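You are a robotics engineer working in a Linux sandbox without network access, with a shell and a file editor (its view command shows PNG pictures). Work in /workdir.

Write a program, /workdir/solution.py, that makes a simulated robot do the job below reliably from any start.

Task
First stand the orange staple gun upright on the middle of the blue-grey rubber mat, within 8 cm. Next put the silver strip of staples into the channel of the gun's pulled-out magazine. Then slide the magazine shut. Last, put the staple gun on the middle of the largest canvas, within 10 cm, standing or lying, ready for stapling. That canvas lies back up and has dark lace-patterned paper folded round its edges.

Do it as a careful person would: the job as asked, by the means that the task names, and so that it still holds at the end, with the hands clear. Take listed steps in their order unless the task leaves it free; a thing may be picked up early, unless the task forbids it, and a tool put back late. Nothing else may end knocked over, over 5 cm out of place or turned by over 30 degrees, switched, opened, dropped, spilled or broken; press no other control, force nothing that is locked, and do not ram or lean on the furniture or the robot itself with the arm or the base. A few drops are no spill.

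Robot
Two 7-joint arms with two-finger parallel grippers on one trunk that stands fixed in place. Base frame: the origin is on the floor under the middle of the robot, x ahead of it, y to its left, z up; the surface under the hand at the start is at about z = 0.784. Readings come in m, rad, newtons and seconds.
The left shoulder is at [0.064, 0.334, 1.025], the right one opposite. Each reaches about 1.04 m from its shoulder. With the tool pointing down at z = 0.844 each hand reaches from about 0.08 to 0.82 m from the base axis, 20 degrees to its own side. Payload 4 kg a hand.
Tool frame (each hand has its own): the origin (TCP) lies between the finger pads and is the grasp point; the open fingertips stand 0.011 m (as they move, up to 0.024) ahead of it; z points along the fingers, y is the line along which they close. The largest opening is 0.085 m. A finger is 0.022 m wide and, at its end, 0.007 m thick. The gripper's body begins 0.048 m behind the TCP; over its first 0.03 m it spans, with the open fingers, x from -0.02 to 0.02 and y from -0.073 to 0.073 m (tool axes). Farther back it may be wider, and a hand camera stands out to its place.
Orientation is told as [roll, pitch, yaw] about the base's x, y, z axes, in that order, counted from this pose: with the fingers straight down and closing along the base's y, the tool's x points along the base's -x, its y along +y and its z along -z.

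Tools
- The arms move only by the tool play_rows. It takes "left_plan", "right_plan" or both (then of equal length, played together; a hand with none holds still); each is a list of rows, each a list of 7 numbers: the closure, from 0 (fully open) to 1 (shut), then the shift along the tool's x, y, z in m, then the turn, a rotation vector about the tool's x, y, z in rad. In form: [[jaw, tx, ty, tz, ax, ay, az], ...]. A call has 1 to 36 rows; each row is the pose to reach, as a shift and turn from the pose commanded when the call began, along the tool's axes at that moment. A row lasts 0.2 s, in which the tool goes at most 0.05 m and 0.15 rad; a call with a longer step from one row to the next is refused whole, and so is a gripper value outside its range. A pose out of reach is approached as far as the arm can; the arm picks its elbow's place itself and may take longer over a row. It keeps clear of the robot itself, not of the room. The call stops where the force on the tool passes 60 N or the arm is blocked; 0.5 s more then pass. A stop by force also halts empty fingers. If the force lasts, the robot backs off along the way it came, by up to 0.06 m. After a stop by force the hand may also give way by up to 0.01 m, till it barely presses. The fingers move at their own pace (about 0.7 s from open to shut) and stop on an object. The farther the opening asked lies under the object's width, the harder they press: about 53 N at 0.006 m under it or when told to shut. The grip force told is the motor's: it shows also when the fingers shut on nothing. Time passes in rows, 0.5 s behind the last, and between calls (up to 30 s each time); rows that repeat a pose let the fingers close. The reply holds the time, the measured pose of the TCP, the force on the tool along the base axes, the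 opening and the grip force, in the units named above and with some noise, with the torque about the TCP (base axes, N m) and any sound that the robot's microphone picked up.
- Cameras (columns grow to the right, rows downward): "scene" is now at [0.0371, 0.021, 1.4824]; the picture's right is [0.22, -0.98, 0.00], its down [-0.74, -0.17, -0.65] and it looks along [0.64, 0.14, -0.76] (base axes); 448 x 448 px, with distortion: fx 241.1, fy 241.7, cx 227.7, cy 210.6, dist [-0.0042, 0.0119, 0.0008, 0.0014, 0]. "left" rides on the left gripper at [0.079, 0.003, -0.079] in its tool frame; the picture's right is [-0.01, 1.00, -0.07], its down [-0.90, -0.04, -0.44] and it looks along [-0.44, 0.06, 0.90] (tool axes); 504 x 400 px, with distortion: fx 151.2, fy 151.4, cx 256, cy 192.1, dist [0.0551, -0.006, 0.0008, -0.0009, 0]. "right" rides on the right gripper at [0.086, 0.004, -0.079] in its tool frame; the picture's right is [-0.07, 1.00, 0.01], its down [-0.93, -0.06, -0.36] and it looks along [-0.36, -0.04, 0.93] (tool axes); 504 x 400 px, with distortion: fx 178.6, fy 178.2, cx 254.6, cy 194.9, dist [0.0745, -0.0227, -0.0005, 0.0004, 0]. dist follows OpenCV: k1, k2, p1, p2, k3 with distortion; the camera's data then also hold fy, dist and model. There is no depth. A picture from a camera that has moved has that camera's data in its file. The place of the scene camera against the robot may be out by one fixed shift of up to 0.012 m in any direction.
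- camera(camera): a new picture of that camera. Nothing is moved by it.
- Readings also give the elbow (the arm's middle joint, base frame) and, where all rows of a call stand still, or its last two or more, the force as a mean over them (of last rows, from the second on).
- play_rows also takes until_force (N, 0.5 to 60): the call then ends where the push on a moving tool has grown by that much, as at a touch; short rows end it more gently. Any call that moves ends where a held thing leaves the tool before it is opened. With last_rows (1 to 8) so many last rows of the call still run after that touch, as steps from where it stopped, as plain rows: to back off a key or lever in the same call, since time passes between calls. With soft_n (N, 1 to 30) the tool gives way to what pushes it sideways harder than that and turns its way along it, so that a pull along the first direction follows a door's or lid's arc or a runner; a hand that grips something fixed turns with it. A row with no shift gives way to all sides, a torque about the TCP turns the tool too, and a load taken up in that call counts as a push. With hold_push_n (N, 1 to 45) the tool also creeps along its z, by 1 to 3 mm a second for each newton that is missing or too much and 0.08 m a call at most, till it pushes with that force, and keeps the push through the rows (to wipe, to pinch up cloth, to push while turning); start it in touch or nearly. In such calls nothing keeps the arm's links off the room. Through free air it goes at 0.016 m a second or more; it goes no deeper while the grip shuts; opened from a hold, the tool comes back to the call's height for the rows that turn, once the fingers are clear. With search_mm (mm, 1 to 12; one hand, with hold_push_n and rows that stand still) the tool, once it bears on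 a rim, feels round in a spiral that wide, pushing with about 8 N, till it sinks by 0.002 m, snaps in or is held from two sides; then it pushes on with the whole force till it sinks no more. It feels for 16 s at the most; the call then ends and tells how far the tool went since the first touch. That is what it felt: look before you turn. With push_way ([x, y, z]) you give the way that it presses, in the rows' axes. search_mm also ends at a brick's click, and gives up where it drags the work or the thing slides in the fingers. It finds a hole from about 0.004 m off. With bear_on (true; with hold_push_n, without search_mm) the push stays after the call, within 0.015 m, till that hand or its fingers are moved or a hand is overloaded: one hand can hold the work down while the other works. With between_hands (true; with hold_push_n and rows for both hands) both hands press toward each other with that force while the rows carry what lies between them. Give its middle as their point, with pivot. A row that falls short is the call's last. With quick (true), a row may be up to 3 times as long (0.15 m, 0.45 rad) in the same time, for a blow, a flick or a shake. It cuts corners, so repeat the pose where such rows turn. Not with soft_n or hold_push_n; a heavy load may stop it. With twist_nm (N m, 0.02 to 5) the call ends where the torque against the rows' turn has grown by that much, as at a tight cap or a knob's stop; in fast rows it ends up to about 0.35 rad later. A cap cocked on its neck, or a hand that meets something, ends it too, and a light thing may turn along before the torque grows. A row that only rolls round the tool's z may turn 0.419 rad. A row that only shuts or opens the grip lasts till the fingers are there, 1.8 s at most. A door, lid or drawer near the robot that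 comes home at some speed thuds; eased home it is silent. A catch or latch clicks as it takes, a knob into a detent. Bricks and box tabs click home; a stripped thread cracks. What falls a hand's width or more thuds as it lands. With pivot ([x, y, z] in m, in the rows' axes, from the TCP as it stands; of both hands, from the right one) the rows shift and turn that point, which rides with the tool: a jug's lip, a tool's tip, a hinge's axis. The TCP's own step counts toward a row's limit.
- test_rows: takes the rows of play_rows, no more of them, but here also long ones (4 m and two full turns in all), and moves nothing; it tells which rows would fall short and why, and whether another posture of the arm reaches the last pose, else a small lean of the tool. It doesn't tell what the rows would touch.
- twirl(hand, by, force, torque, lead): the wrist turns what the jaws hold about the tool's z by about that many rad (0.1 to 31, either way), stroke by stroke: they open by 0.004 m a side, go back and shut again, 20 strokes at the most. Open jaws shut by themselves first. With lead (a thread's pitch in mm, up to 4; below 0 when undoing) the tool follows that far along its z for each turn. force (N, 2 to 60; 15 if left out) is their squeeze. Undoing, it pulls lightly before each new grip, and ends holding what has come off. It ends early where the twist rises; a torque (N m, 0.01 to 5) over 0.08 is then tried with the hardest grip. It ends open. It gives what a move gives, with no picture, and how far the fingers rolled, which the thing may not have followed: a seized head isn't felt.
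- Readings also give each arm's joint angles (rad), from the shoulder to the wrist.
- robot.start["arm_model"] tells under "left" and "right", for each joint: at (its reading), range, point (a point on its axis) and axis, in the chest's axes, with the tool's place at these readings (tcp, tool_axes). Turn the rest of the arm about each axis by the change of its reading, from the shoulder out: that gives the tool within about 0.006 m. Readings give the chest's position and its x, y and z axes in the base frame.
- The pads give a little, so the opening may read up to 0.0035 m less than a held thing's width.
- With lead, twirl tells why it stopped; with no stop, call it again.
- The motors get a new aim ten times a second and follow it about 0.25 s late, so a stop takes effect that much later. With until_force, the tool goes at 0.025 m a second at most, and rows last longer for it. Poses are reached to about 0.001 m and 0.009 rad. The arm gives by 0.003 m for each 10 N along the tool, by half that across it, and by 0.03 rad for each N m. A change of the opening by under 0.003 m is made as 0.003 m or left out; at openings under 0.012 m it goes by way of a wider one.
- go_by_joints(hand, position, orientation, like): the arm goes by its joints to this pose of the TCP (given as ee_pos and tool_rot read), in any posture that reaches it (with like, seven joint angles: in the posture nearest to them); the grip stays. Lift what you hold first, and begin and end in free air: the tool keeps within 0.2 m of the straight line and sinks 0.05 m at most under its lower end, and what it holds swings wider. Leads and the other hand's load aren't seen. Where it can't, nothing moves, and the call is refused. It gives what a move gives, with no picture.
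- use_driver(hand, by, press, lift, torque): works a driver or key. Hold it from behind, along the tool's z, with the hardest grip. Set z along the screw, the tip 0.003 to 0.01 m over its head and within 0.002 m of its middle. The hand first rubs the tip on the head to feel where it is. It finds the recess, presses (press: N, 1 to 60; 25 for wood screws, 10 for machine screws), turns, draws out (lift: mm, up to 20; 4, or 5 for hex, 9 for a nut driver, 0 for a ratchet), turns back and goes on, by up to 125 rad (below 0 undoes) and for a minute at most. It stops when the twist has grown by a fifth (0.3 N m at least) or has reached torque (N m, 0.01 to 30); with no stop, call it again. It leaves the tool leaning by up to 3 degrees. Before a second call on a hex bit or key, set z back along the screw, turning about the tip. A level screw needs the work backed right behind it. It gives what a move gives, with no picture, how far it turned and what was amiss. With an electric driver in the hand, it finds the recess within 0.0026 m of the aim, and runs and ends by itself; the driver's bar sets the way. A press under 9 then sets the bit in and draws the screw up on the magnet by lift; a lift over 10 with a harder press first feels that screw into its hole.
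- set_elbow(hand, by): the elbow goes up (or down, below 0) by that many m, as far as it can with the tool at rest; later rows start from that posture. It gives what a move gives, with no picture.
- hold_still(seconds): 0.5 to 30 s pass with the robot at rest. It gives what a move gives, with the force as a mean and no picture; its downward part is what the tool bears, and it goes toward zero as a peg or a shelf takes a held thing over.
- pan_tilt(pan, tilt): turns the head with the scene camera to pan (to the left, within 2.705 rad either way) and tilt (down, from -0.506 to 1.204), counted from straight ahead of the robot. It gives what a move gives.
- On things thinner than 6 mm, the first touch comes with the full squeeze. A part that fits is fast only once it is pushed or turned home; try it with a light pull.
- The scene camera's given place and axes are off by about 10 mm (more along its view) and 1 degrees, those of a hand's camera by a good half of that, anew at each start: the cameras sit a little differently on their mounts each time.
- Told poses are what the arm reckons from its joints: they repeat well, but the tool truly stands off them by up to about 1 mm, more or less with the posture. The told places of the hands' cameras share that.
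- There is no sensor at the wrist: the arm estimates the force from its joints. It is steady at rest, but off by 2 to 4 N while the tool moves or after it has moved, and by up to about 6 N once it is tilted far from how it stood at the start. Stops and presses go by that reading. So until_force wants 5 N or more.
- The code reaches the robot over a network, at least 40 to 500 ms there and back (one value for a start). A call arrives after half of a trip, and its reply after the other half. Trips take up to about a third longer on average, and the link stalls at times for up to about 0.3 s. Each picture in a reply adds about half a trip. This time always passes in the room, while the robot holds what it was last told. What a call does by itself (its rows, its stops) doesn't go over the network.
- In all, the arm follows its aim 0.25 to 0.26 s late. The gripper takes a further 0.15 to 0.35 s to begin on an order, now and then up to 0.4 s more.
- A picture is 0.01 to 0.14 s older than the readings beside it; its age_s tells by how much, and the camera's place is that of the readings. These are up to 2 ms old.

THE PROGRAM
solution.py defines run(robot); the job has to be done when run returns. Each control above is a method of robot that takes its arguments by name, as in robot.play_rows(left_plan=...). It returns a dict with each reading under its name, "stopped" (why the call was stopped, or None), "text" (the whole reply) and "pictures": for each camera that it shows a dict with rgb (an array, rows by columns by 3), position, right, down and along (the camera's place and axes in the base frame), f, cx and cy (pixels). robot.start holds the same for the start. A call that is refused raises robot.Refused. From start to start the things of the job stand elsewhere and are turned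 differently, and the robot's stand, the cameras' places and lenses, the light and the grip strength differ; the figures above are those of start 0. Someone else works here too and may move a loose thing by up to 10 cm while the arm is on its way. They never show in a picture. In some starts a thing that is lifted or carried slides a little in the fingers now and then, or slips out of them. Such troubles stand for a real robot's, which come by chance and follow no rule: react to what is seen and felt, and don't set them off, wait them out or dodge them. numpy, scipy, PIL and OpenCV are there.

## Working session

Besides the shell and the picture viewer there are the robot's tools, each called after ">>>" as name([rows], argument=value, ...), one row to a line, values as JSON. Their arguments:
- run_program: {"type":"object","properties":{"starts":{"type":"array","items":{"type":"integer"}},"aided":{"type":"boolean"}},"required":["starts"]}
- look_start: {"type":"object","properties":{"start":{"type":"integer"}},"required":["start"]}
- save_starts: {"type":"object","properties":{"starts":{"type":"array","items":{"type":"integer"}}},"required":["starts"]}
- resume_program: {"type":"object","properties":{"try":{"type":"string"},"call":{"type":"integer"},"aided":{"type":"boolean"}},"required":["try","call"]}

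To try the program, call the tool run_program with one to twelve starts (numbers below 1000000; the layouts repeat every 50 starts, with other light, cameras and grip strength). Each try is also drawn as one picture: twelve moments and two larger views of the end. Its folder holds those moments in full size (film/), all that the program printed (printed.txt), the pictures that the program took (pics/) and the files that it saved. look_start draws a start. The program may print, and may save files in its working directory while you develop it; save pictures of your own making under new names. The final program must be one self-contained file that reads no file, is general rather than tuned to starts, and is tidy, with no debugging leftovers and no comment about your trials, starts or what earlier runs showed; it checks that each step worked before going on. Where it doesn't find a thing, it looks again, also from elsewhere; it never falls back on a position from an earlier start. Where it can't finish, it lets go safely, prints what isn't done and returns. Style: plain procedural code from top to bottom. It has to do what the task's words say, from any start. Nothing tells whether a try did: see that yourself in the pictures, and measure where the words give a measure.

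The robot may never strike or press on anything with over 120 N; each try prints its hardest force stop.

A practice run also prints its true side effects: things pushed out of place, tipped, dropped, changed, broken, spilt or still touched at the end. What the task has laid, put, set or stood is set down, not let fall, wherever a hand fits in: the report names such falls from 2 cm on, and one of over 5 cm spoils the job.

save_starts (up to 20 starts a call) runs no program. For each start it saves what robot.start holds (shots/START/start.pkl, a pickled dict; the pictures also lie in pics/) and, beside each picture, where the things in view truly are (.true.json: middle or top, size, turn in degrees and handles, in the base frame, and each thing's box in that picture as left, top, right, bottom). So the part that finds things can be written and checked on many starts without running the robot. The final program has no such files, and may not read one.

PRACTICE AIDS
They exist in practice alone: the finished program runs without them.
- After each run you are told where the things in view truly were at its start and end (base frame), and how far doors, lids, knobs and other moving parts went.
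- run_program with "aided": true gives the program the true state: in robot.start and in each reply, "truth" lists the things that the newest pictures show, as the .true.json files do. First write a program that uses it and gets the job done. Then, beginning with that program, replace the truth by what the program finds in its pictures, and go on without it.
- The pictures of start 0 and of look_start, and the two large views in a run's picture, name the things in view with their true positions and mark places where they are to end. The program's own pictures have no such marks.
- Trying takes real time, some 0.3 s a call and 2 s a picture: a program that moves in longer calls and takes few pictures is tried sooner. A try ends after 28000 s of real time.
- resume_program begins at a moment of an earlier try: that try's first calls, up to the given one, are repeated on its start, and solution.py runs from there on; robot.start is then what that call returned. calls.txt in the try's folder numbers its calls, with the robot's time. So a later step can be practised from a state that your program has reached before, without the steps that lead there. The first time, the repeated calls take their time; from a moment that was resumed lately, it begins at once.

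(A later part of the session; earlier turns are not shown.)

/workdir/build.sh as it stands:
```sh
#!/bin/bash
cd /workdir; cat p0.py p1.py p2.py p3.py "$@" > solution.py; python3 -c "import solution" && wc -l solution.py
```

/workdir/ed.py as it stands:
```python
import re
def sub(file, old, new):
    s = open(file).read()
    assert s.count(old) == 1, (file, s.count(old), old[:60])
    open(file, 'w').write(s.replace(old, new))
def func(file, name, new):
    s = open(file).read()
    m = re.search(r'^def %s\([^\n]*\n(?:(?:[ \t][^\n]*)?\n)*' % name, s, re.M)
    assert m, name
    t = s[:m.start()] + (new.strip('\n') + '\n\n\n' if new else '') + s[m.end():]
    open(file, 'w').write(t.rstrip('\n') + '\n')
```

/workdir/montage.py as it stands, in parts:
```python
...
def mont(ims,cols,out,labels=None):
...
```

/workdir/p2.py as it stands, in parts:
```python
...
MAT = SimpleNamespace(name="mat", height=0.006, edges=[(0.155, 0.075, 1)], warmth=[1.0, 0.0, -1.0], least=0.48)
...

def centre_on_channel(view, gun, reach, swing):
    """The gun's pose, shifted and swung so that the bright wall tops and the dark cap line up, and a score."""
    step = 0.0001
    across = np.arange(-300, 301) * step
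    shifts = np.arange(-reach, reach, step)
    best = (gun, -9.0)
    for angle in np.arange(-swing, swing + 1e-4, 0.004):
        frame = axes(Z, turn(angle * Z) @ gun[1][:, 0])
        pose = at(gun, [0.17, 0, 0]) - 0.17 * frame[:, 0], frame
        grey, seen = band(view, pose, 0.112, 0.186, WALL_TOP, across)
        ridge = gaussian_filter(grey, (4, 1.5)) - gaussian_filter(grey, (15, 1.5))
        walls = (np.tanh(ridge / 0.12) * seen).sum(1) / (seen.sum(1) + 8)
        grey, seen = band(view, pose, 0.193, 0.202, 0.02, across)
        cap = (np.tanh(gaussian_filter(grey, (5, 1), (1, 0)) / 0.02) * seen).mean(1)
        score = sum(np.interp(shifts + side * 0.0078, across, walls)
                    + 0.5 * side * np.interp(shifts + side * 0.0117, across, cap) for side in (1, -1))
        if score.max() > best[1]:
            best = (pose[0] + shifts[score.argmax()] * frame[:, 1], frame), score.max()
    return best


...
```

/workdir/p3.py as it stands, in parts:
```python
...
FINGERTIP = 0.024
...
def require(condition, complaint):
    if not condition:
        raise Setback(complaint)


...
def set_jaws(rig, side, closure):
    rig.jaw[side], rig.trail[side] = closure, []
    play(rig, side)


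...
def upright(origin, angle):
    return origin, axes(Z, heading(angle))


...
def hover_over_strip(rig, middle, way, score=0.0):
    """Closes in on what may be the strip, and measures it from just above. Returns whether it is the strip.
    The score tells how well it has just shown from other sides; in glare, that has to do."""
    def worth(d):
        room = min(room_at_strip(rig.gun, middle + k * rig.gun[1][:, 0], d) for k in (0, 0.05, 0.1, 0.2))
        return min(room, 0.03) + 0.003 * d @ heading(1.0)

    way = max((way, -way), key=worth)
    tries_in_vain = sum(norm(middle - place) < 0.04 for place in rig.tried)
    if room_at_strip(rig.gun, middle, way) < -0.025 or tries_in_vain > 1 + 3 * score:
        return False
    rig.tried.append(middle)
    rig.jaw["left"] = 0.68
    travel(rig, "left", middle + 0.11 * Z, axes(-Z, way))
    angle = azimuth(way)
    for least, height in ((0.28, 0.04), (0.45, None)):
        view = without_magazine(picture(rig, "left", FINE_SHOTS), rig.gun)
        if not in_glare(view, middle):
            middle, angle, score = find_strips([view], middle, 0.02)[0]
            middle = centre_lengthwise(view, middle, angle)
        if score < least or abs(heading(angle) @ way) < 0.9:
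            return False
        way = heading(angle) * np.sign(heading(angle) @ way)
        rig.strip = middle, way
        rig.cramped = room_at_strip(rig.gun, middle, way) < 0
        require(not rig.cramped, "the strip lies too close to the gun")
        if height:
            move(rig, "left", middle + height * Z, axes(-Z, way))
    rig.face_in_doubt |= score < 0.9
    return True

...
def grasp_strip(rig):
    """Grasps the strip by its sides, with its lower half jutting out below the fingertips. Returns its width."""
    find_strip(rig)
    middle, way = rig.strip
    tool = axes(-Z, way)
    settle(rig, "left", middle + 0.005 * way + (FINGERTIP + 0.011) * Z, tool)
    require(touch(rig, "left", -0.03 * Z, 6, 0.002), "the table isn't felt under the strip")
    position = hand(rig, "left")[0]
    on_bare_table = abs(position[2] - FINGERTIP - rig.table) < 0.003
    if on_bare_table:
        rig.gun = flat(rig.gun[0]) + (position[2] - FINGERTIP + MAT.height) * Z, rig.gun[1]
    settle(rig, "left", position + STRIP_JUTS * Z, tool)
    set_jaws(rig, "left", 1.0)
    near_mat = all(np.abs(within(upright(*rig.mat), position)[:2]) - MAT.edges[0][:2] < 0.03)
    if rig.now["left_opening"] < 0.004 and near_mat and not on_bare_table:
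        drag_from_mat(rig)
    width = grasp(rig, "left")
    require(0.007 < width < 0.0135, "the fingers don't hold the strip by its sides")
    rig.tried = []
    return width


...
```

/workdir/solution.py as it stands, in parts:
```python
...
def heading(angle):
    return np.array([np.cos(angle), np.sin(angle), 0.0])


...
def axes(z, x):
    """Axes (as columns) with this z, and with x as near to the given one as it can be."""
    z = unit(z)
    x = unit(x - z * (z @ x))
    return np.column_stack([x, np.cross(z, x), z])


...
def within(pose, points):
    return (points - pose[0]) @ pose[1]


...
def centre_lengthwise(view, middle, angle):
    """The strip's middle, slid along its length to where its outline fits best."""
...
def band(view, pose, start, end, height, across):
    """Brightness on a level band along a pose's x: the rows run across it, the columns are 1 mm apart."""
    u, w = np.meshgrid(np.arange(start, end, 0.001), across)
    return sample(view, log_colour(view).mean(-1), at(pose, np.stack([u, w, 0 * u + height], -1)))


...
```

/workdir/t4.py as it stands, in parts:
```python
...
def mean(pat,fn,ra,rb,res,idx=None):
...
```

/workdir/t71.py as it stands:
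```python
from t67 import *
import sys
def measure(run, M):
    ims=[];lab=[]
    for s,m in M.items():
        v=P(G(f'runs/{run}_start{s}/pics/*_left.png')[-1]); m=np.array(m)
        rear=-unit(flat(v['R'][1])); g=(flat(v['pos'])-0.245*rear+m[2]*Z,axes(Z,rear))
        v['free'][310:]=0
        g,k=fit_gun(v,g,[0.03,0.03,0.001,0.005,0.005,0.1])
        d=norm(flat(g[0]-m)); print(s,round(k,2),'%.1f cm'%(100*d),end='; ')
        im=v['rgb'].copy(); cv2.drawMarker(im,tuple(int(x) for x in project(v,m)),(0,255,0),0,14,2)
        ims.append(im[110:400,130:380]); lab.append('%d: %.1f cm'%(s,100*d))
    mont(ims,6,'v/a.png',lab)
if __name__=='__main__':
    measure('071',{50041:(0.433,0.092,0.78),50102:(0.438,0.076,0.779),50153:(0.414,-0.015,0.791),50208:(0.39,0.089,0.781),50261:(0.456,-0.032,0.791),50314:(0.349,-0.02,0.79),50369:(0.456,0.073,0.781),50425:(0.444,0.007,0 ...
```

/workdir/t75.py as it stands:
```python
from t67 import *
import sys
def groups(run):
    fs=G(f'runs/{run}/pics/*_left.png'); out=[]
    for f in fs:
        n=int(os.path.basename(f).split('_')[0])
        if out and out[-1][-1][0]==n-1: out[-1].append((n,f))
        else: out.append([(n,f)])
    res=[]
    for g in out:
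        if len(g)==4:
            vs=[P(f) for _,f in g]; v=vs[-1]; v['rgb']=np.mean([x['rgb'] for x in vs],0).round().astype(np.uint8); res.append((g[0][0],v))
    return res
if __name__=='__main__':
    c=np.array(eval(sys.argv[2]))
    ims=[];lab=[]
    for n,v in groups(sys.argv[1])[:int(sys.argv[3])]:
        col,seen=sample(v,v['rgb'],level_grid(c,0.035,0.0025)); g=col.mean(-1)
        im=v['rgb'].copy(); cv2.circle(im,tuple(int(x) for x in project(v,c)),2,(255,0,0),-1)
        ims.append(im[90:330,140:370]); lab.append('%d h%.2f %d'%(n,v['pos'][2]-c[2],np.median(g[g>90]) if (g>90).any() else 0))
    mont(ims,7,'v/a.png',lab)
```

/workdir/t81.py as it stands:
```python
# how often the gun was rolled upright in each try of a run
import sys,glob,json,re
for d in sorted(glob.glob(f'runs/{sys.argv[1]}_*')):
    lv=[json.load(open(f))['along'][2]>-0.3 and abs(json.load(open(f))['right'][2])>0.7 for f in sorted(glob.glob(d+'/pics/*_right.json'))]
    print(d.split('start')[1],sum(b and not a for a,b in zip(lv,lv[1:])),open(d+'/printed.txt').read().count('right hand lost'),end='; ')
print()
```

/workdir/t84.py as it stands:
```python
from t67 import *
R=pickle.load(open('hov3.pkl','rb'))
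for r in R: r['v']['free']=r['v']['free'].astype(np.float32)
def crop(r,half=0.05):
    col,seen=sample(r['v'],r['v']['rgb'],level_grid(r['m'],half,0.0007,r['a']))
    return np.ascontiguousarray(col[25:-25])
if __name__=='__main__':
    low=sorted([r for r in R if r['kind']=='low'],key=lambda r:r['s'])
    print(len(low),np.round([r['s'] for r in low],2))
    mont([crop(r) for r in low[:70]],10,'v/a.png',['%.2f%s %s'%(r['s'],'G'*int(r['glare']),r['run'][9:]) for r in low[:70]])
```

View /workdir/v/a.png

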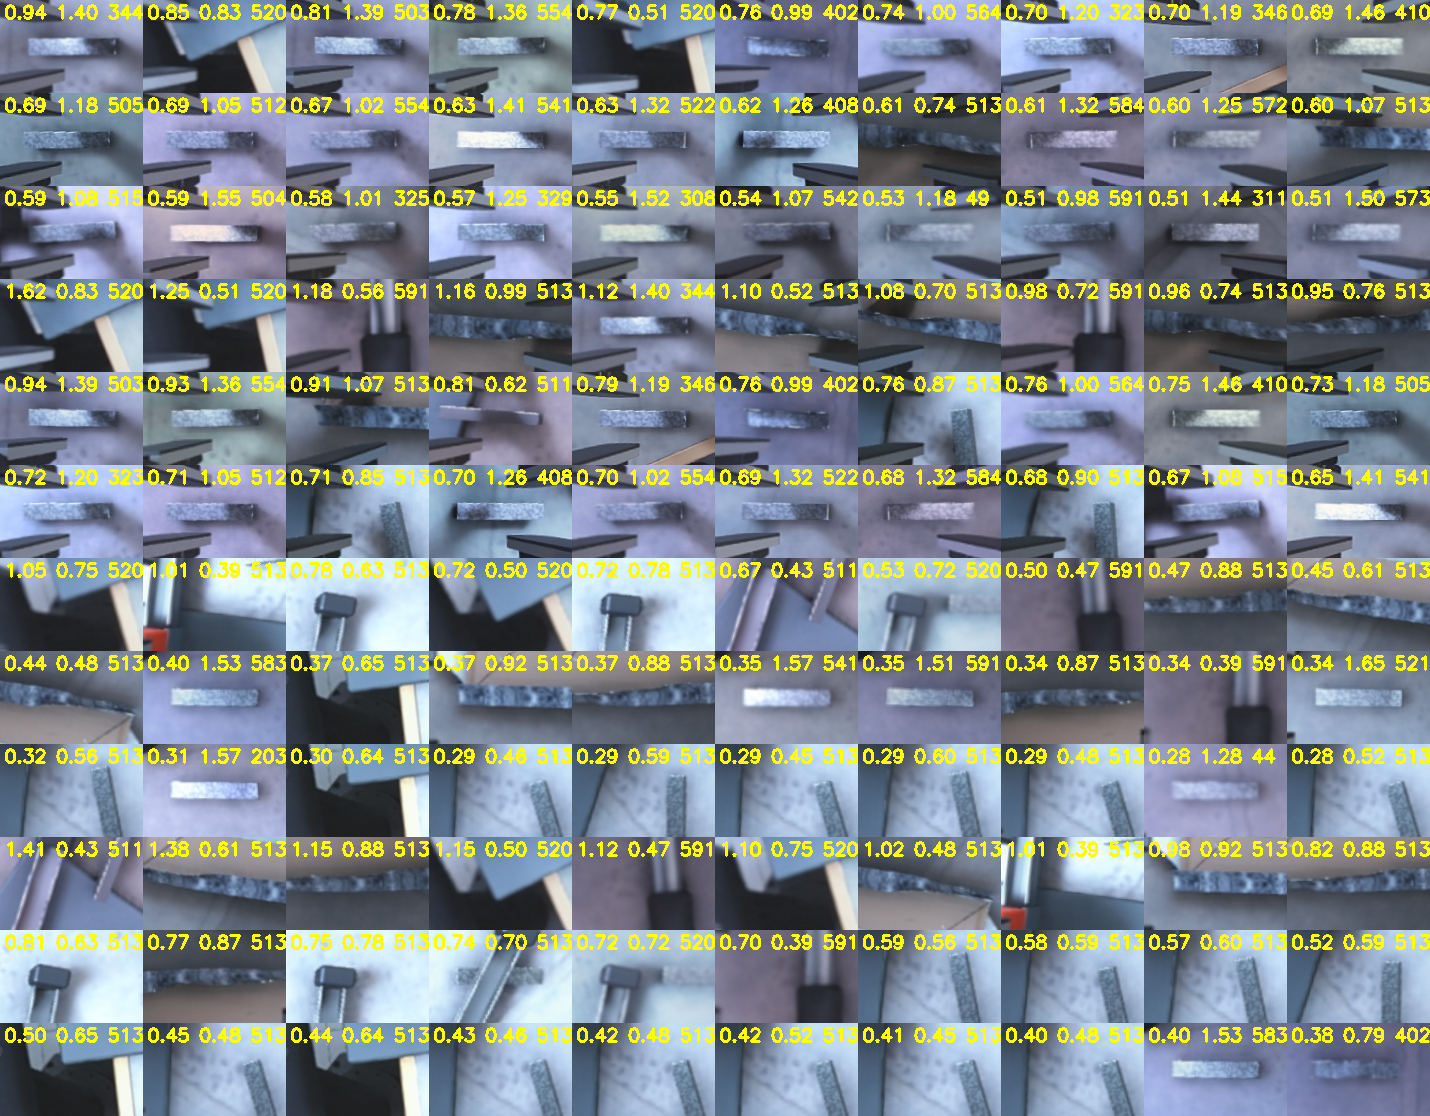

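```bash
cd /workdir; md5sum solution.py; cat > t85.py <<'EOF'
from t84 import *
def feat(r):
    v=r['v']; m=centre_lengthwise(v,r['m'],r['a']); r['m']=m
    grey,seen=band(v,(m,axes(Z,heading(r['a']))),-0.02,0.0201,0.0,np.arange(-0.003,0.0031,0.001))
    p=gaussian_filter(grey.mean(0),2)
    r['w']=np.abs(np.diff(p)).sum()-np.ptp(p)
Q=[r for r in R if not r['glare'] and r['s']>(0.45 if r['kind']=='low' else 0.28)]
for r in Q: feat(r)
ims=[];lab=[]
for kind in ('low','high'):
    for key in ('w',):
        L=sorted([r for r in Q if r['kind']==kind],key=lambda r:-r[key])
        print(kind,key,len(L),np.round([r[key] for r in L[:60]],2))
        ims+=[crop(r) for r in L[:40]]; lab+=['%.2f %.2f %s'%(r[key],r['s'],r['run'][9:]) for r in L[:40]]
mont(ims,10,'v/a.png',lab)
EOF
python3 t85.py
```

```text
b96bc7584aaebe843981b70e002df875  solution.py
low w 280 [0.79 0.77 0.74 0.69 0.63 0.6  0.49 0.45 0.36 0.36 0.35 0.32 0.31 0.28 0.28 0.26 0.26 0.25 0.25 0.25 0.25 0.23 0.21 0.21 0.21 0.21 0.21 0.18 0.18 0.18 0.18 0.18 0.18 0.18 0.18 0.17 0.17 0.17 0.17
 0.17 0.17 0.17 0.17 0.16 0.16 0.16 0.16 0.16 0.16 0.16 0.16 0.16 0.16 0.16 0.16 0.16 0.15 0.15 0.15 0.15]
high w 321 [0.93 0.74 0.68 0.62 0.61 0.58 0.48 0.45 0.43 0.42 0.35 0.3  0.28 0.27 0.23 0.23 0.22 0.22 0.22 0.19 0.18 0.17 0.17 0.17 0.17 0.17 0.17 0.16 0.16 0.16 0.16 0.16 0.16 0.16 0.16 0.16 0.16 0.16 0.16
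 0.16 0.15 0.15 0.15 0.15 0.15 0.15 0.15 0.15 0.15 0.15 0.15 0.15 0.14 0.14 0.14 0.14 0.14 0.14 0.14 0.14]
```

View /workdir/v/a.png

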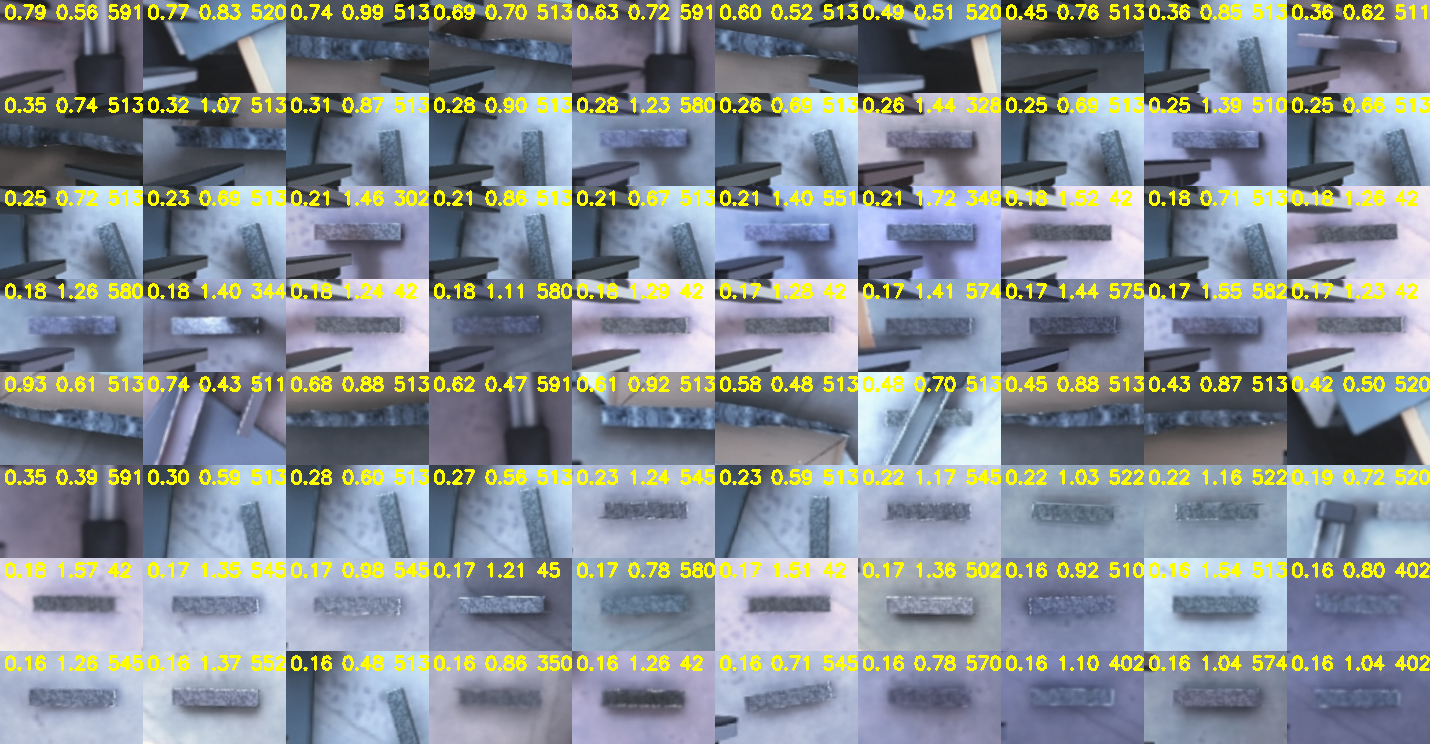

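```bash
cd /workdir; cat > e19.py <<'EOF'
from ed import sub
sub('p2.py','''def centre_on_channel(''','''def blotchy(view, middle, angle):
    """Whether the brightness goes up and down along a bar more than it does along the strip."""
    grey, _ = band(view, (middle, axes(Z, heading(angle))), -0.02, 0.0201, 0.0, np.arange(-0.003, 0.0031, 0.001))
    profile = gaussian_filter(grey.mean(0), 2)
    return np.abs(np.diff(profile)).sum() - np.ptp(profile) > 0.4


def centre_on_channel(''')
sub('p3.py','''            middle = centre_lengthwise(view, middle, angle)
''','''            middle = centre_lengthwise(view, middle, angle)
            if score < 1.0 and not tries_in_vain and blotchy(view, middle, angle):
                return False
''')
sub('p3.py','''    The score tells how well it has just shown from other sides; in glare, that has to do."""''',
'''    The score tells how well it has just shown from other sides; in glare, that has to do.
    What looks blotchy is passed over the first time, as only a shadow makes the strip look so."""''')
sub('p3.py','''    on_bare_table = abs(position[2] - FINGERTIP - rig.table) < 0.003
    if on_bare_table:
''','''    above_table = position[2] - FINGERTIP - rig.table
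    near_mat = all(np.abs(within(upright(*rig.mat), position)[:2]) - MAT.edges[0][:2] < 0.03)
    require(near_mat or above_table < 0.008, "the fingers came down on something other than the table")
    on_bare_table = abs(above_table) < 0.003
    if on_bare_table:
''')
sub('p3.py','''    set_jaws(rig, "left", 1.0)
    near_mat = all(np.abs(within(upright(*rig.mat), position)[:2]) - MAT.edges[0][:2] < 0.03)
''','''    set_jaws(rig, "left", 1.0)
''')
EOF
PYTHONPATH=. python3 e19.py; ./build.sh; awk 'length>120' solution.py; diff old/v16/solution.py solution.py; md5sum solution.py
```

```text
1425 solution.py
503a504,510
> def blotchy(view, middle, angle):
>     """Whether the brightness goes up and down along a bar more than it does along the strip."""
>     grey, _ = band(view, (middle, axes(Z, heading(angle))), -0.02, 0.0201, 0.0, np.arange(-0.003, 0.0031, 0.001))
>     profile = gaussian_filter(grey.mean(0), 2)
>     return np.abs(np.diff(profile)).sum() - np.ptp(profile) > 0.4
> 
> 
1119c1126,1127
<     The score tells how well it has just shown from other sides; in glare, that has to do."""
---
>     The score tells how well it has just shown from other sides; in glare, that has to do.
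>     What looks blotchy is passed over the first time, as only a shadow makes the strip look so."""
1136a1145,1146
>             if score < 1.0 and not tries_in_vain and blotchy(view, middle, angle):
>                 return False
1182c1192,1195
<     on_bare_table = abs(position[2] - FINGERTIP - rig.table) < 0.003
---
>     above_table = position[2] - FINGERTIP - rig.table
>     near_mat = all(np.abs(within(upright(*rig.mat), position)[:2]) - MAT.edges[0][:2] < 0.03)
>     require(near_mat or above_table < 0.008, "the fingers came down on something other than the table")
>     on_bare_table = abs(above_table) < 0.003
1187d1199
<     near_mat = all(np.abs(within(upright(*rig.mat), position)[:2]) - MAT.edges[0][:2] < 0.03)
df50fbb78b3d752efcd827681edc3429  solution.py
```

>>> run_program(starts=[59117,60002,60057,60111,60169,60222,60279,60333,60387,60442,60496,60549])

```text
start 59117: the program ran to its end; ended at 343 s after 188 calls; force stops 0; side effects: none; picture: runs/094_start59117/film.png
truly, at the start (base frame, m): staple gun middle [0.526, -0.247, 0.796], turned 164.0 degrees; iron rest top [0.375, 0.029, 0.787], turned 32.0 degrees; strip of staples middle [0.679, 0.244, 0.785], turned 94.0 degrees; staple channel top [0.472, -0.1, 0.799], turned 164.0 degrees; staple magazine middle [0.477, -0.083, 0.799], slid to 0.0949 (shut 0.0, open 0.095); large canvas middle [0.847, -0.08, 0.79], turned 177.0 degrees; silicone iron rest middle [0.375, 0.029, 0.784], turned 32.0 degrees; staple gun lever middle [0.602, -0.242, 0.794], turned to -0.0 degrees (shut 0.0, open 27.0); staple lifter middle [0.646, 0.462, 0.793], turned -2.0 degrees
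truly, at the end (base frame, m): staple gun middle [0.834, -0.086, 0.842], turned -47.0 degrees; iron rest top [0.375, 0.029, 0.787], turned 32.0 degrees; strip of staples middle [13.064, -31.107, -99.995], turned 180.0 degrees; staple channel top [0.871, -0.05, 0.786], turned -47.0 degrees; staple magazine middle [0.884, -0.039, 0.791], slid to 0.0 (shut 0.0, open 0.095); large canvas middle [0.847, -0.08, 0.79], turned 177.0 degrees; staple box middle [0.591, 0.556, 0.791], turned -117.0 degrees; staple lifter middle [0.646, 0.462, 0.793], turned -2.0 degrees; pine offcut middle [0.594, 0.727, 0.791], turned -19.0 degrees; silicone iron rest middle [0.375, 0.029, 0.784], turned 32.0 degrees
truly, parts that move: staple magazine slides from 0 (shut) to 95 (open) mm: 94.9 at the start, 0 to 94.9 on the way, 0 at the end; staple gun lever turns from 0 (shut) to 27 (open) degrees: -0 at the start, -0 to -0 on the way, -0 at the end

start 60002: the program ran to its end; ended at 412 s after 184 calls; force stops 0; side effects: none; picture: runs/094_start60002/film.png
truly, at the start (base frame, m): staple gun middle [0.522, -0.202, 0.788], turned 165.0 degrees; iron rest top [0.438, 0.076, 0.779], turned 139.0 degrees; strip of staples middle [0.466, 0.299, 0.777], turned -24.0 degrees; staple channel top [0.466, -0.056, 0.791], turned 165.0 degrees; staple magazine middle [0.47, -0.039, 0.791], slid to 0.0948 (shut 0.0, open 0.095); large canvas middle [0.936, 0.154, 0.782], turned 177.0 degrees; staple gun lever middle [0.599, -0.196, 0.786], turned to -0.0 degrees (shut 0.0, open 27.0); silicone iron rest middle [0.438, 0.076, 0.776], turned 139.0 degrees; staple lifter middle [0.63, 0.503, 0.784], turned -2.0 degrees
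truly, at the end (base frame, m): staple gun middle [0.901, 0.142, 0.834], turned -41.0 degrees; iron rest top [0.438, 0.076, 0.779], turned 139.0 degrees; strip of staples middle [13.686, -30.802, -100.003], turned 6.0 degrees; staple channel top [0.934, 0.181, 0.778], turned -41.0 degrees; staple magazine middle [0.945, 0.194, 0.782], slid to 0.0 (shut 0.0, open 0.095); large canvas middle [0.936, 0.154, 0.782], turned 177.0 degrees; staple lifter middle [0.63, 0.503, 0.784], turned -2.0 degrees; staple box middle [0.565, 0.61, 0.783], turned -114.0 degrees; pine offcut middle [0.543, 0.765, 0.783], turned -34.0 degrees; small canvas middle [0.667, -0.612, 0.782], turned -86.0 degrees; teal dotted cotton middle [0.667, -0.613, 0.774], its own corners [[0.521, -0.485, 0.774], [0.539, -0.755, 0.774], [0.81, -0.738, 0.774], [0.792, -0.469, 0.774]], 100% lying open
truly, parts that move: staple magazine slides from 0 (shut) to 95 (open) mm: 94.8 at the start, -0 to 94.8 on the way, 0 at the end; staple gun lever turns from 0 (shut) to 27 (open) degrees: -0 at the start, -0 to -0 on the way, -0 at the end

start 60057: the program ran to its end; ended at 354 s after 187 calls; force stops 0; side effects: none; picture: runs/094_start60057/film.png
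truly, at the start (base frame, m): staple gun middle [0.517, -0.197, 0.804], turned -160.0 degrees; iron rest top [0.476, 0.124, 0.795], turned 42.0 degrees; strip of staples middle [0.366, 0.399, 0.794], turned 85.0 degrees; staple channel top [0.462, -0.051, 0.804], turned -160.0 degrees; staple magazine middle [0.466, -0.034, 0.804], slid to 0.095 (shut 0.0, open 0.095); large canvas middle [0.875, 0.019, 0.798], turned 91.0 degrees; silicone iron rest middle [0.476, 0.124, 0.793], turned 42.0 degrees; staple gun lever middle [0.594, -0.192, 0.803], turned to -0.0 degrees (shut 0.0, open 27.0); staple lifter middle [0.628, 0.517, 0.801], turned -6.0 degrees; claw hammer middle [0.686, 0.402, 0.804], turned -26.0 degrees; staple box middle [0.564, 0.603, 0.8], turned -81.0 degrees
truly, at the end (base frame, m): staple gun middle [0.862, 0.018, 0.851], turned -46.0 degrees; iron rest top [0.476, 0.124, 0.795], turned 42.0 degrees; strip of staples middle [13.419, -30.908, -99.986], turned -180.0 degrees; staple channel top [0.899, 0.054, 0.794], turned -46.0 degrees; staple magazine middle [0.911, 0.065, 0.799], slid to 0.0 (shut 0.0, open 0.095); large canvas middle [0.875, 0.019, 0.798], turned 91.0 degrees; staple lifter middle [0.628, 0.517, 0.801], turned -6.0 degrees; staple box middle [0.564, 0.603, 0.8], turned -81.0 degrees; pine offcut middle [0.529, 0.761, 0.8], turned 2.0 degrees; small canvas middle [0.659, -0.608, 0.799], turned -86.0 degrees; teal dotted cotton middle [0.66, -0.608, 0.79], its own corners [[0.515, -0.479, 0.79], [0.53, -0.749, 0.79], [0.801, -0.735, 0.79], [0.786, -0.465, 0.791]], 100% lying open
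truly, parts that move: staple magazine slides from 0 (shut) to 95 (open) mm: 95 at the start, 0 to 95 on the way, 0 at the end; staple gun lever turns from 0 (shut) to 27 (open) degrees: -0 at the start, -0 to -0 on the way, -0 at the end

start 60111: the program ran to its end; ended at 349 s after 207 calls; force stops 0; side effects: none; picture: runs/094_start60111/film.png
truly, at the start (base frame, m): staple gun middle [0.468, -0.327, 0.799], turned -164.0 degrees; iron rest top [0.456, -0.032, 0.791], turned 83.0 degrees; strip of staples middle [0.281, 0.117, 0.789], turned -19.0 degrees; staple channel top [0.425, -0.177, 0.799], turned -164.0 degrees; staple magazine middle [0.43, -0.161, 0.799], slid to 0.095 (shut 0.0, open 0.095); large canvas middle [0.934, -0.033, 0.794], turned -99.0 degrees; staple gun lever middle [0.545, -0.328, 0.799], turned to -0.0 degrees (shut 0.0, open 27.0); silicone iron rest middle [0.456, -0.032, 0.788], turned 83.0 degrees
truly, at the end (base frame, m): staple gun middle [0.935, -0.044, 0.846], turned -51.0 degrees; iron rest top [0.456, -0.033, 0.791], turned 83.0 degrees; strip of staples middle [10.988, -31.934, -99.991], turned -2.0 degrees; staple channel top [0.975, -0.012, 0.79], turned -51.0 degrees; staple magazine middle [0.988, -0.002, 0.794], slid to 0.0 (shut 0.0, open 0.095); large canvas middle [0.934, -0.033, 0.794], turned -98.0 degrees; staple box middle [0.59, 0.476, 0.795], turned -126.0 degrees; staple lifter middle [0.635, 0.38, 0.796], turned -12.0 degrees; pine offcut middle [0.608, 0.621, 0.795], turned -5.0 degrees; silicone iron rest middle [0.456, -0.033, 0.788], turned 83.0 degrees; sanding block middle [0.622, 0.719, 0.8], turned -10.0 degrees
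truly, parts that move: staple magazine slides from 0 (shut) to 95 (open) mm: 95 at the start, -0 to 95 on the way, 0 at the end; staple gun lever turns from 0 (shut) to 27 (open) degrees: -0 at the start, -0 to -0 on the way, -0 at the end

start 60169: the program ran to its end; ended at 360 s after 220 calls; force stops 0; side effects: none; picture: runs/094_start60169/film.png
truly, at the start (base frame, m): staple gun middle [0.476, -0.217, 0.791], turned 165.0 degrees; iron rest top [0.456, 0.073, 0.781], turned -14.0 degrees; strip of staples middle [0.303, 0.129, 0.78], turned -153.0 degrees; staple channel top [0.419, -0.072, 0.794], turned 165.0 degrees; staple magazine middle [0.424, -0.055, 0.794], slid to 0.0948 (shut 0.0, open 0.095); large canvas middle [0.795, 0.039, 0.784], turned 76.0 degrees; staple gun lever middle [0.553, -0.211, 0.789], turned to -0.0 degrees (shut 0.0, open 27.0); silicone iron rest middle [0.456, 0.073, 0.779], turned -14.0 degrees
truly, at the end (base frame, m): staple gun middle [0.783, 0.039, 0.837], turned -58.0 degrees; iron rest top [0.456, 0.072, 0.781], turned -14.0 degrees; strip of staples middle [13.741, -30.773, -100.0], turned -179.0 degrees; staple channel top [0.827, 0.066, 0.78], turned -58.0 degrees; staple magazine middle [0.841, 0.075, 0.785], slid to 0.0 (shut 0.0, open 0.095); large canvas middle [0.795, 0.039, 0.784], turned 76.0 degrees; staple lifter middle [0.581, 0.498, 0.787], turned -6.0 degrees; staple box middle [0.525, 0.597, 0.786], turned -89.0 degrees; small canvas middle [0.622, -0.627, 0.784], turned -86.0 degrees; teal dotted cotton middle [0.623, -0.627, 0.776], its own corners [[0.476, -0.5, 0.776], [0.495, -0.77, 0.776], [0.765, -0.753, 0.776], [0.747, -0.483, 0.777]], 100% lying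 open
truly, parts that move: staple magazine slides from 0 (shut) to 95 (open) mm: 94.8 at the start, -0 to 95 on the way, 0 at the end; staple gun lever turns from 0 (shut) to 27 (open) degrees: -0 at the start, -0 to -0 on the way, -0 at the end

start 60222: the program ran to its end; ended at 393 s after 222 calls; force stops 0; side effects: none; picture: runs/094_start60222/film.png
truly, at the start (base frame, m): staple gun middle [0.534, -0.255, 0.787], turned 165.0 degrees; iron rest top [0.51, 0.105, 0.778], turned 147.0 degrees; strip of staples middle [0.288, 0.398, 0.776], turned 25.0 degrees; staple channel top [0.477, -0.109, 0.79], turned 165.0 degrees; staple magazine middle [0.481, -0.092, 0.79], slid to 0.0949 (shut 0.0, open 0.095); large canvas middle [0.877, 0.021, 0.781], turned -105.0 degrees; staple gun lever middle [0.611, -0.248, 0.785], turned to -0.0 degrees (shut 0.0, open 27.0); silicone iron rest middle [0.51, 0.105, 0.775], turned 147.0 degrees; staple lifter middle [0.64, 0.458, 0.783], turned -15.0 degrees; claw hammer middle [0.704, 0.332, 0.787], turned 3.0 degrees; staple box middle [0.575, 0.565, 0.782], turned -64.0 degrees
truly, at the end (base frame, m): staple gun middle [0.875, 0.014, 0.833], turned -62.0 degrees; iron rest top [0.51, 0.105, 0.778], turned 147.0 degrees; strip of staples middle [13.972, -30.735, -100.004], turned 5.0 degrees; staple channel top [0.92, 0.038, 0.777], turned -62.0 degrees; staple magazine middle [0.935, 0.046, 0.781], slid to 0.0 (shut 0.0, open 0.095); large canvas middle [0.877, 0.021, 0.781], turned -105.0 degrees; staple box middle [0.575, 0.565, 0.782], turned -64.0 degrees; staple lifter middle [0.64, 0.458, 0.783], turned -15.0 degrees; pine offcut middle [0.517, 0.721, 0.782],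 turned 3.0 degrees; sanding block middle [0.588, 0.801, 0.787], turned -4.0 degrees
truly, parts that move: staple magazine slides from 0 (shut) to 95 (open) mm: 94.9 at the start, -0 to 95 on the way, 0 at the end; staple gun lever turns from 0 (shut) to 27 (open) degrees: -0 at the start, -0 to -0 on the way, -0 at the end

start 60279: the program ran to its end; ended at 351 s after 209 calls; force stops 0; side effects: none; picture: runs/094_start60279/film.png
truly, at the start (base frame, m): staple gun middle [0.574, -0.244, 0.79], turned 168.0 degrees; iron rest top [0.395, -0.041, 0.781], turned -88.0 degrees; strip of staples middle [0.346, 0.085, 0.779], turned -99.0 degrees; staple channel top [0.509, -0.102, 0.793], turned 168.0 degrees; staple magazine middle [0.512, -0.085, 0.793], slid to 0.0949 (shut 0.0, open 0.095); large canvas middle [0.768, 0.074, 0.784], turned -162.0 degrees; silicone iron rest middle [0.395, -0.041, 0.778], turned -88.0 degrees; staple gun lever middle [0.651, -0.233, 0.788], turned to -0.0 degrees (shut 0.0, open 27.0); black lace paper middle [0.767, 0.071, 0.78], its own corners [[0.848, 0.261, 0.792], [0.578, 0.161, 0.797], [0.671, -0.12, 0.776], [0.944, -0.028, 0.794]], 87% lying open
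truly, at the end (base frame, m): staple gun middle [0.757, 0.065, 0.836], turned -35.0 degrees; iron rest top [0.395, -0.041, 0.781], turned -88.0 degrees; strip of staples middle [15.669, -29.939, -100.001], turned 180.0 degrees; staple channel top [0.787, 0.107, 0.78], turned -35.0 degrees; staple magazine middle [0.796, 0.121, 0.784], slid to 0.0 (shut 0.0, open 0.095); large canvas middle [0.768, 0.074, 0.784], turned -162.0 degrees; staple box middle [0.57, 0.575, 0.785], turned -142.0 degrees; staple lifter middle [0.633, 0.484, 0.786], turned 17.0 degrees; pine offcut middle [0.544, 0.7, 0.785], turned 30.0 degrees; silicone iron rest middle [0.395, -0.041, 0.778], turned -88.0 degrees; sanding block middle [0.57, 0.813, 0.79], turned -1.0 degrees
truly, parts that move: staple magazine slides from 0 (shut) to 95 (open) mm: 94.9 at the start, -0 to 95 on the way, 0 at the end; staple gun lever turns from 0 (shut) to 27 (open) degrees: -0 at the start, -0 to -0 on the way, -0 at the end

start 60333: the program ran to its end; ended at 381 s after 203 calls; force stops 0; side effects: none; picture: runs/094_start60333/film.png
truly, at the start (base frame, m): staple gun middle [0.569, -0.345, 0.786], turned 163.0 degrees; iron rest top [0.485, -0.071, 0.777], turned 79.0 degrees; strip of staples middle [0.415, 0.115, 0.775], turned -14.0 degrees; staple channel top [0.517, -0.197, 0.789], turned 163.0 degrees; staple magazine middle [0.522, -0.181, 0.789], slid to 0.0948 (shut 0.0, open 0.095); large canvas middle [0.943, -0.015, 0.78], turned 105.0 degrees; silicone iron rest middle [0.485, -0.071, 0.774], turned 79.0 degrees; staple gun lever middle [0.646, -0.341, 0.784], turned to -0.0 degrees (shut 0.0, open 27.0); staple lifter middle [0.619, 0.385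, 0.782], turned 10.0 degrees
truly, at the end (base frame, m): staple gun middle [0.933, -0.011, 0.832], turned -44.0 degrees; iron rest top [0.485, -0.071, 0.777], turned 79.0 degrees; strip of staples middle [16.526, -29.579, -100.005], turned 0.0 degrees; staple channel top [0.969, 0.026, 0.776], turned -44.0 degrees; staple magazine middle [0.981, 0.038, 0.78], slid to 0.0 (shut 0.0, open 0.095); large canvas middle [0.943, -0.015, 0.78], turned 105.0 degrees; pine offcut middle [0.496, 0.611, 0.781], turned -32.0 degrees; staple box middle [0.551, 0.474, 0.781], turned -66.0 degrees; staple lifter middle [0.619, 0.385, 0.782], turned 10.0 degrees; silicone iron rest middle [0.485, -0.071, 0.774], turned 79.0 degrees; sanding block middle [0.58, 0.726, 0.786], turned -8.0 degrees
truly, parts that move: staple magazine slides from 0 (shut) to 95 (open) mm: 94.8 at the start, -0 to 94.8 on the way, 0 at the end; staple gun lever turns from 0 (shut) to 27 (open) degrees: -0 at the start, -0 to -0 on the way, -0 at the end

start 60387: the program ran to its end; ended at 480 s after 260 calls; force stops 0; side effects: none; picture: runs/094_start60387/film.png
truly, at the start (base frame, m): staple gun middle [0.541, -0.217, 0.802], turned 171.0 degrees; iron rest top [0.415, 0.125, 0.792], turned -1.0 degrees; strip of staples middle [0.578, 0.136, 0.791], turned 87.0 degrees; staple channel top [0.468, -0.078, 0.805], turned 171.0 degrees; staple magazine middle [0.471, -0.061, 0.805], slid to 0.0948 (shut 0.0, open 0.095); large canvas middle [0.799, -0.032, 0.795], turned -176.0 degrees; staple gun lever middle [0.616, -0.202, 0.799], turned to -0.0 degrees (shut 0.0, open 27.0); silicone iron rest middle [0.415, 0.125, 0.79], turned -1.0 degrees
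truly, at the end (base frame, m): staple gun middle [0.788, -0.039, 0.847], turned -42.0 degrees; iron rest top [0.415, 0.125, 0.792], turned -1.0 degrees; strip of staples middle [17.042, -29.153, -99.989], turned 180.0 degrees; staple channel top [0.822, -0.002, 0.791], turned -42.0 degrees; staple magazine middle [0.833, 0.011, 0.796], slid to 0.0 (shut 0.0, open 0.095); large canvas middle [0.799, -0.032, 0.795], turned -176.0 degrees; staple box middle [0.496, 0.594, 0.797], turned -68.0 degrees; staple lifter middle [0.567, 0.506, 0.798], turned 0.0 degrees; pine offcut middle [0.48, 0.758, 0.797], turned -12.0 degrees; pencil middle [0.714, 0.558, 0.79], turned 11.0 degrees
truly, parts that move: staple magazine slides from 0 (shut) to 95 (open) mm: 94.8 at the start, -0 to 94.8 on the way, 0 at the end; staple gun lever turns from 0 (shut) to 27 (open) degrees: -0 at the start, -0 to -0 on the way, -0 at the end
Setback while standing the gun on the mat: the gun is no longer where it was seen

start 60442: the program ran to its end; ended at 337 s after 197 calls; force stops 0; side effects: none; picture: runs/094_start60442/film.png
truly, at the start (base frame, m): staple gun middle [0.53, -0.151, 0.786], turned -155.0 degrees; iron rest top [0.321, 0.054, 0.777], turned -164.0 degrees; strip of staples middle [0.34, 0.5, 0.776], turned 143.0 degrees; staple channel top [0.462, -0.009, 0.786], turned -155.0 degrees; staple magazine middle [0.465, 0.008, 0.785], slid to 0.095 (shut 0.0, open 0.095); large canvas middle [0.798, 0.182, 0.78], turned 179.0 degrees; staple gun lever middle [0.606, -0.139, 0.785], turned to -0.0 degrees (shut 0.0, open 27.0); silicone iron rest middle [0.321, 0.054, 0.775], turned -164.0 degrees
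truly, at the end (base frame, m): staple gun middle [0.787, 0.171, 0.832], turned -45.0 degrees; iron rest top [0.321, 0.054, 0.777], turned -164.0 degrees; strip of staples middle [16.009, -29.646, -100.004], turned -171.0 degrees; staple channel top [0.823, 0.207, 0.776], turned -45.0 degrees; staple magazine middle [0.835, 0.219, 0.781], slid to 0.0 (shut 0.0, open 0.095); large canvas middle [0.798, 0.182, 0.78], turned 179.0 degrees; staple lifter middle [0.582, 0.571, 0.783], turned -2.0 degrees; staple box middle [0.526, 0.656, 0.782], turned -77.0 degrees; pine offcut middle [0.485, 0.803, 0.782], turned 44.0 degrees; small canvas middle [0.706, -0.548, 0.78], turned -82.0 degrees; teal dotted cotton middle [0.707, -0.548, 0.772], its own corners [[0.551, -0.432, 0.772], [0.59, -0.7, 0.772], [0.859, -0.663, 0.772], [0.82, -0.395, 0.772]], 100% lying open
truly, parts that move: staple magazine slides from 0 (shut) to 95 (open) mm: 95 at the start, 0 to 95 on the way, 0 at the end; staple gun lever turns from 0 (shut) to 27 (open) degrees: -0 at the start, -0 to -0 on the way, -0 at the end

start 60496: the program ran to its end; ended at 849 s after 603 calls; force stops 0; side effects: none; picture: runs/094_start60496/film.png
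truly, at the start (base frame, m): staple gun middle [0.519, -0.185, 0.799], turned -156.0 degrees; iron rest top [0.386, 0.174, 0.791], turned -91.0 degrees; strip of staples middle [0.43, 0.293, 0.789], turned -76.0 degrees; staple channel top [0.454, -0.043, 0.799], turned -156.0 degrees; staple magazine middle [0.457, -0.025, 0.799], slid to 0.095 (shut 0.0, open 0.095); large canvas middle [0.914, 0.142, 0.794], turned 106.0 degrees; staple gun lever middle [0.595, -0.174, 0.799], turned to -0.0 degrees (shut 0.0, open 27.0); silicone iron rest middle [0.386, 0.174, 0.788], turned -91.0 degrees
truly, at the end (base frame, m): staple gun middle [0.902, 0.139, 0.846], turned -40.0 degrees; iron rest top [0.386, 0.174, 0.791], turned -91.0 degrees; strip of staples middle [15.524, -29.925, -99.991], turned 9.0 degrees; staple channel top [0.935, 0.178, 0.79], turned -40.0 degrees; staple magazine middle [0.946, 0.191, 0.794], slid to 0.0 (shut 0.0, open 0.095); large canvas middle [0.914, 0.142, 0.794], turned 106.0 degrees; staple lifter middle [0.58, 0.532, 0.796], turned -12.0 degrees; staple box middle [0.526, 0.618, 0.795], turned -98.0 degrees; pine offcut middle [0.449, 0.771, 0.795], turned 4.0 degrees; silicone iron rest middle [0.386, 0.174, 0.788], turned -91.0 degrees; small canvas middle [0.689, -0.585, 0.794], turned -82.0 degrees; teal dotted cotton middle [0.69, -0.585, 0.786], its own corners [[0.536, -0.467, 0.786], [0.57, -0.735, 0.786], [0.84, -0.702, 0.786], [0.806, -0.434, 0.786]], 100% lying open
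truly, parts that move: staple magazine slides from 0 (shut) to 95 (open) mm: 95 at the start, -0 to 95 on the way, 0 at the end; staple gun lever turns from 0 (shut) to 27 (open) degrees: -0 at the start, -0 to -0 on the way, -0 at the end
Setback while loading the strip: the left hand lost its hold
Setback while loading the strip: the left hand lost its hold
Setback while loading the strip: the left hand lost its hold

start 60549: the program ran to its end; ended at 619 s after 397 calls; force stops 0; side effects: none; picture: runs/094_start60549/film.png
truly, at the start (base frame, m): staple gun middle [0.571, -0.179, 0.794], turned -152.0 degrees; iron rest top [0.359, 0.05, 0.785], turned 12.0 degrees; strip of staples middle [0.363, 0.388, 0.784], turned -118.0 degrees; staple channel top [0.498, -0.041, 0.794], turned -152.0 degrees; staple magazine middle [0.5, -0.023, 0.794], slid to 0.095 (shut 0.0, open 0.095); large canvas middle [0.829, 0.121, 0.788], turned 40.0 degrees; staple gun lever middle [0.646, -0.164, 0.793], turned to -0.0 degrees (shut 0.0, open 27.0); silicone iron rest middle [0.359, 0.05, 0.783], turned 12.0 degrees
truly, at the end (base frame, m): staple gun middle [0.828, 0.118, 0.841], turned -79.0 degrees; iron rest top [0.358, 0.05, 0.785], turned 12.0 degrees; strip of staples middle [17.16, -29.066, -99.996], turned -3.0 degrees; staple magazine middle [0.895, 0.131, 0.789], slid to 0.0 (shut 0.0, open 0.095); large canvas middle [0.83, 0.122, 0.788], turned 41.0 degrees; staple lifter middle [0.594, 0.531, 0.791], turned 2.0 degrees; staple box middle [0.514, 0.638, 0.79], turned -40.0 degrees; pine offcut middle [0.514, 0.768, 0.79], turned 13.0 degrees
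truly, parts that move: staple magazine slides from 0 (shut) to 95 (open) mm: 95 at the start, -0 to 95 on the way, 0 at the end; staple gun lever turns from 0 (shut) to 27 (open) degrees: -0 at the start, -0 to -0 on the way, -0 at the end
Setback while standing the gun on the mat: the right hand lost its hold
Setback while loading the strip: the left hand lost its hold
Setback while loading the strip: the left hand lost its hold
```

```bash
cd /workdir; mkdir -p old/v17; cp p0.py p1.py p2.py p3.py solution.py old/v17/; python3 t81.py 094; python3 -c "
from t71 import measure
measure('094',{59117:(0.375,0.029,0.787),60002:(0.438,0.076,0.779),60057:(0.476,0.124,0.795),60111:(0.456,-0.032,0.791),60169:(0.456,0.073,0.781),60222:(0.51,0.105,0.778),60279:(0.395,-0.041,0.781),60333:(0.485,-0.071,0.777),60387:(0.415,0.125,0.792),60442:(0.321,0.054,0.777),60496:(0.386,0.174,0.791),60549:(0.359,0.05,0.785)})"; cp v/a.png v/m094.png; python3 t75.py 094_start60496 0.43,0.293,0.789 42
```

```text
59117 1 0; 60002 1 0; 60057 1 0; 60111 1 0; 60169 1 0; 60222 1 0; 60279 1 0; 60333 1 0; 60387 1 0; 60442 1 0; 60496 1 0; 60549 1 1; 
59117 0.94 3.9 cm; 60002 0.36 0.8 cm; 60057 0.6 0.9 cm; 60111 0.92 3.0 cm; 60169 0.84 1.9 cm; 60222 0.43 1.2 cm; 60279 0.94 4.0 cm; 60333 0.69 1.8 cm; 60387 0.91 2.1 cm; 60442 0.88 4.4 cm; 60496 0.73 3.2 cm; 60549 0.73 4.1 cm; 
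```

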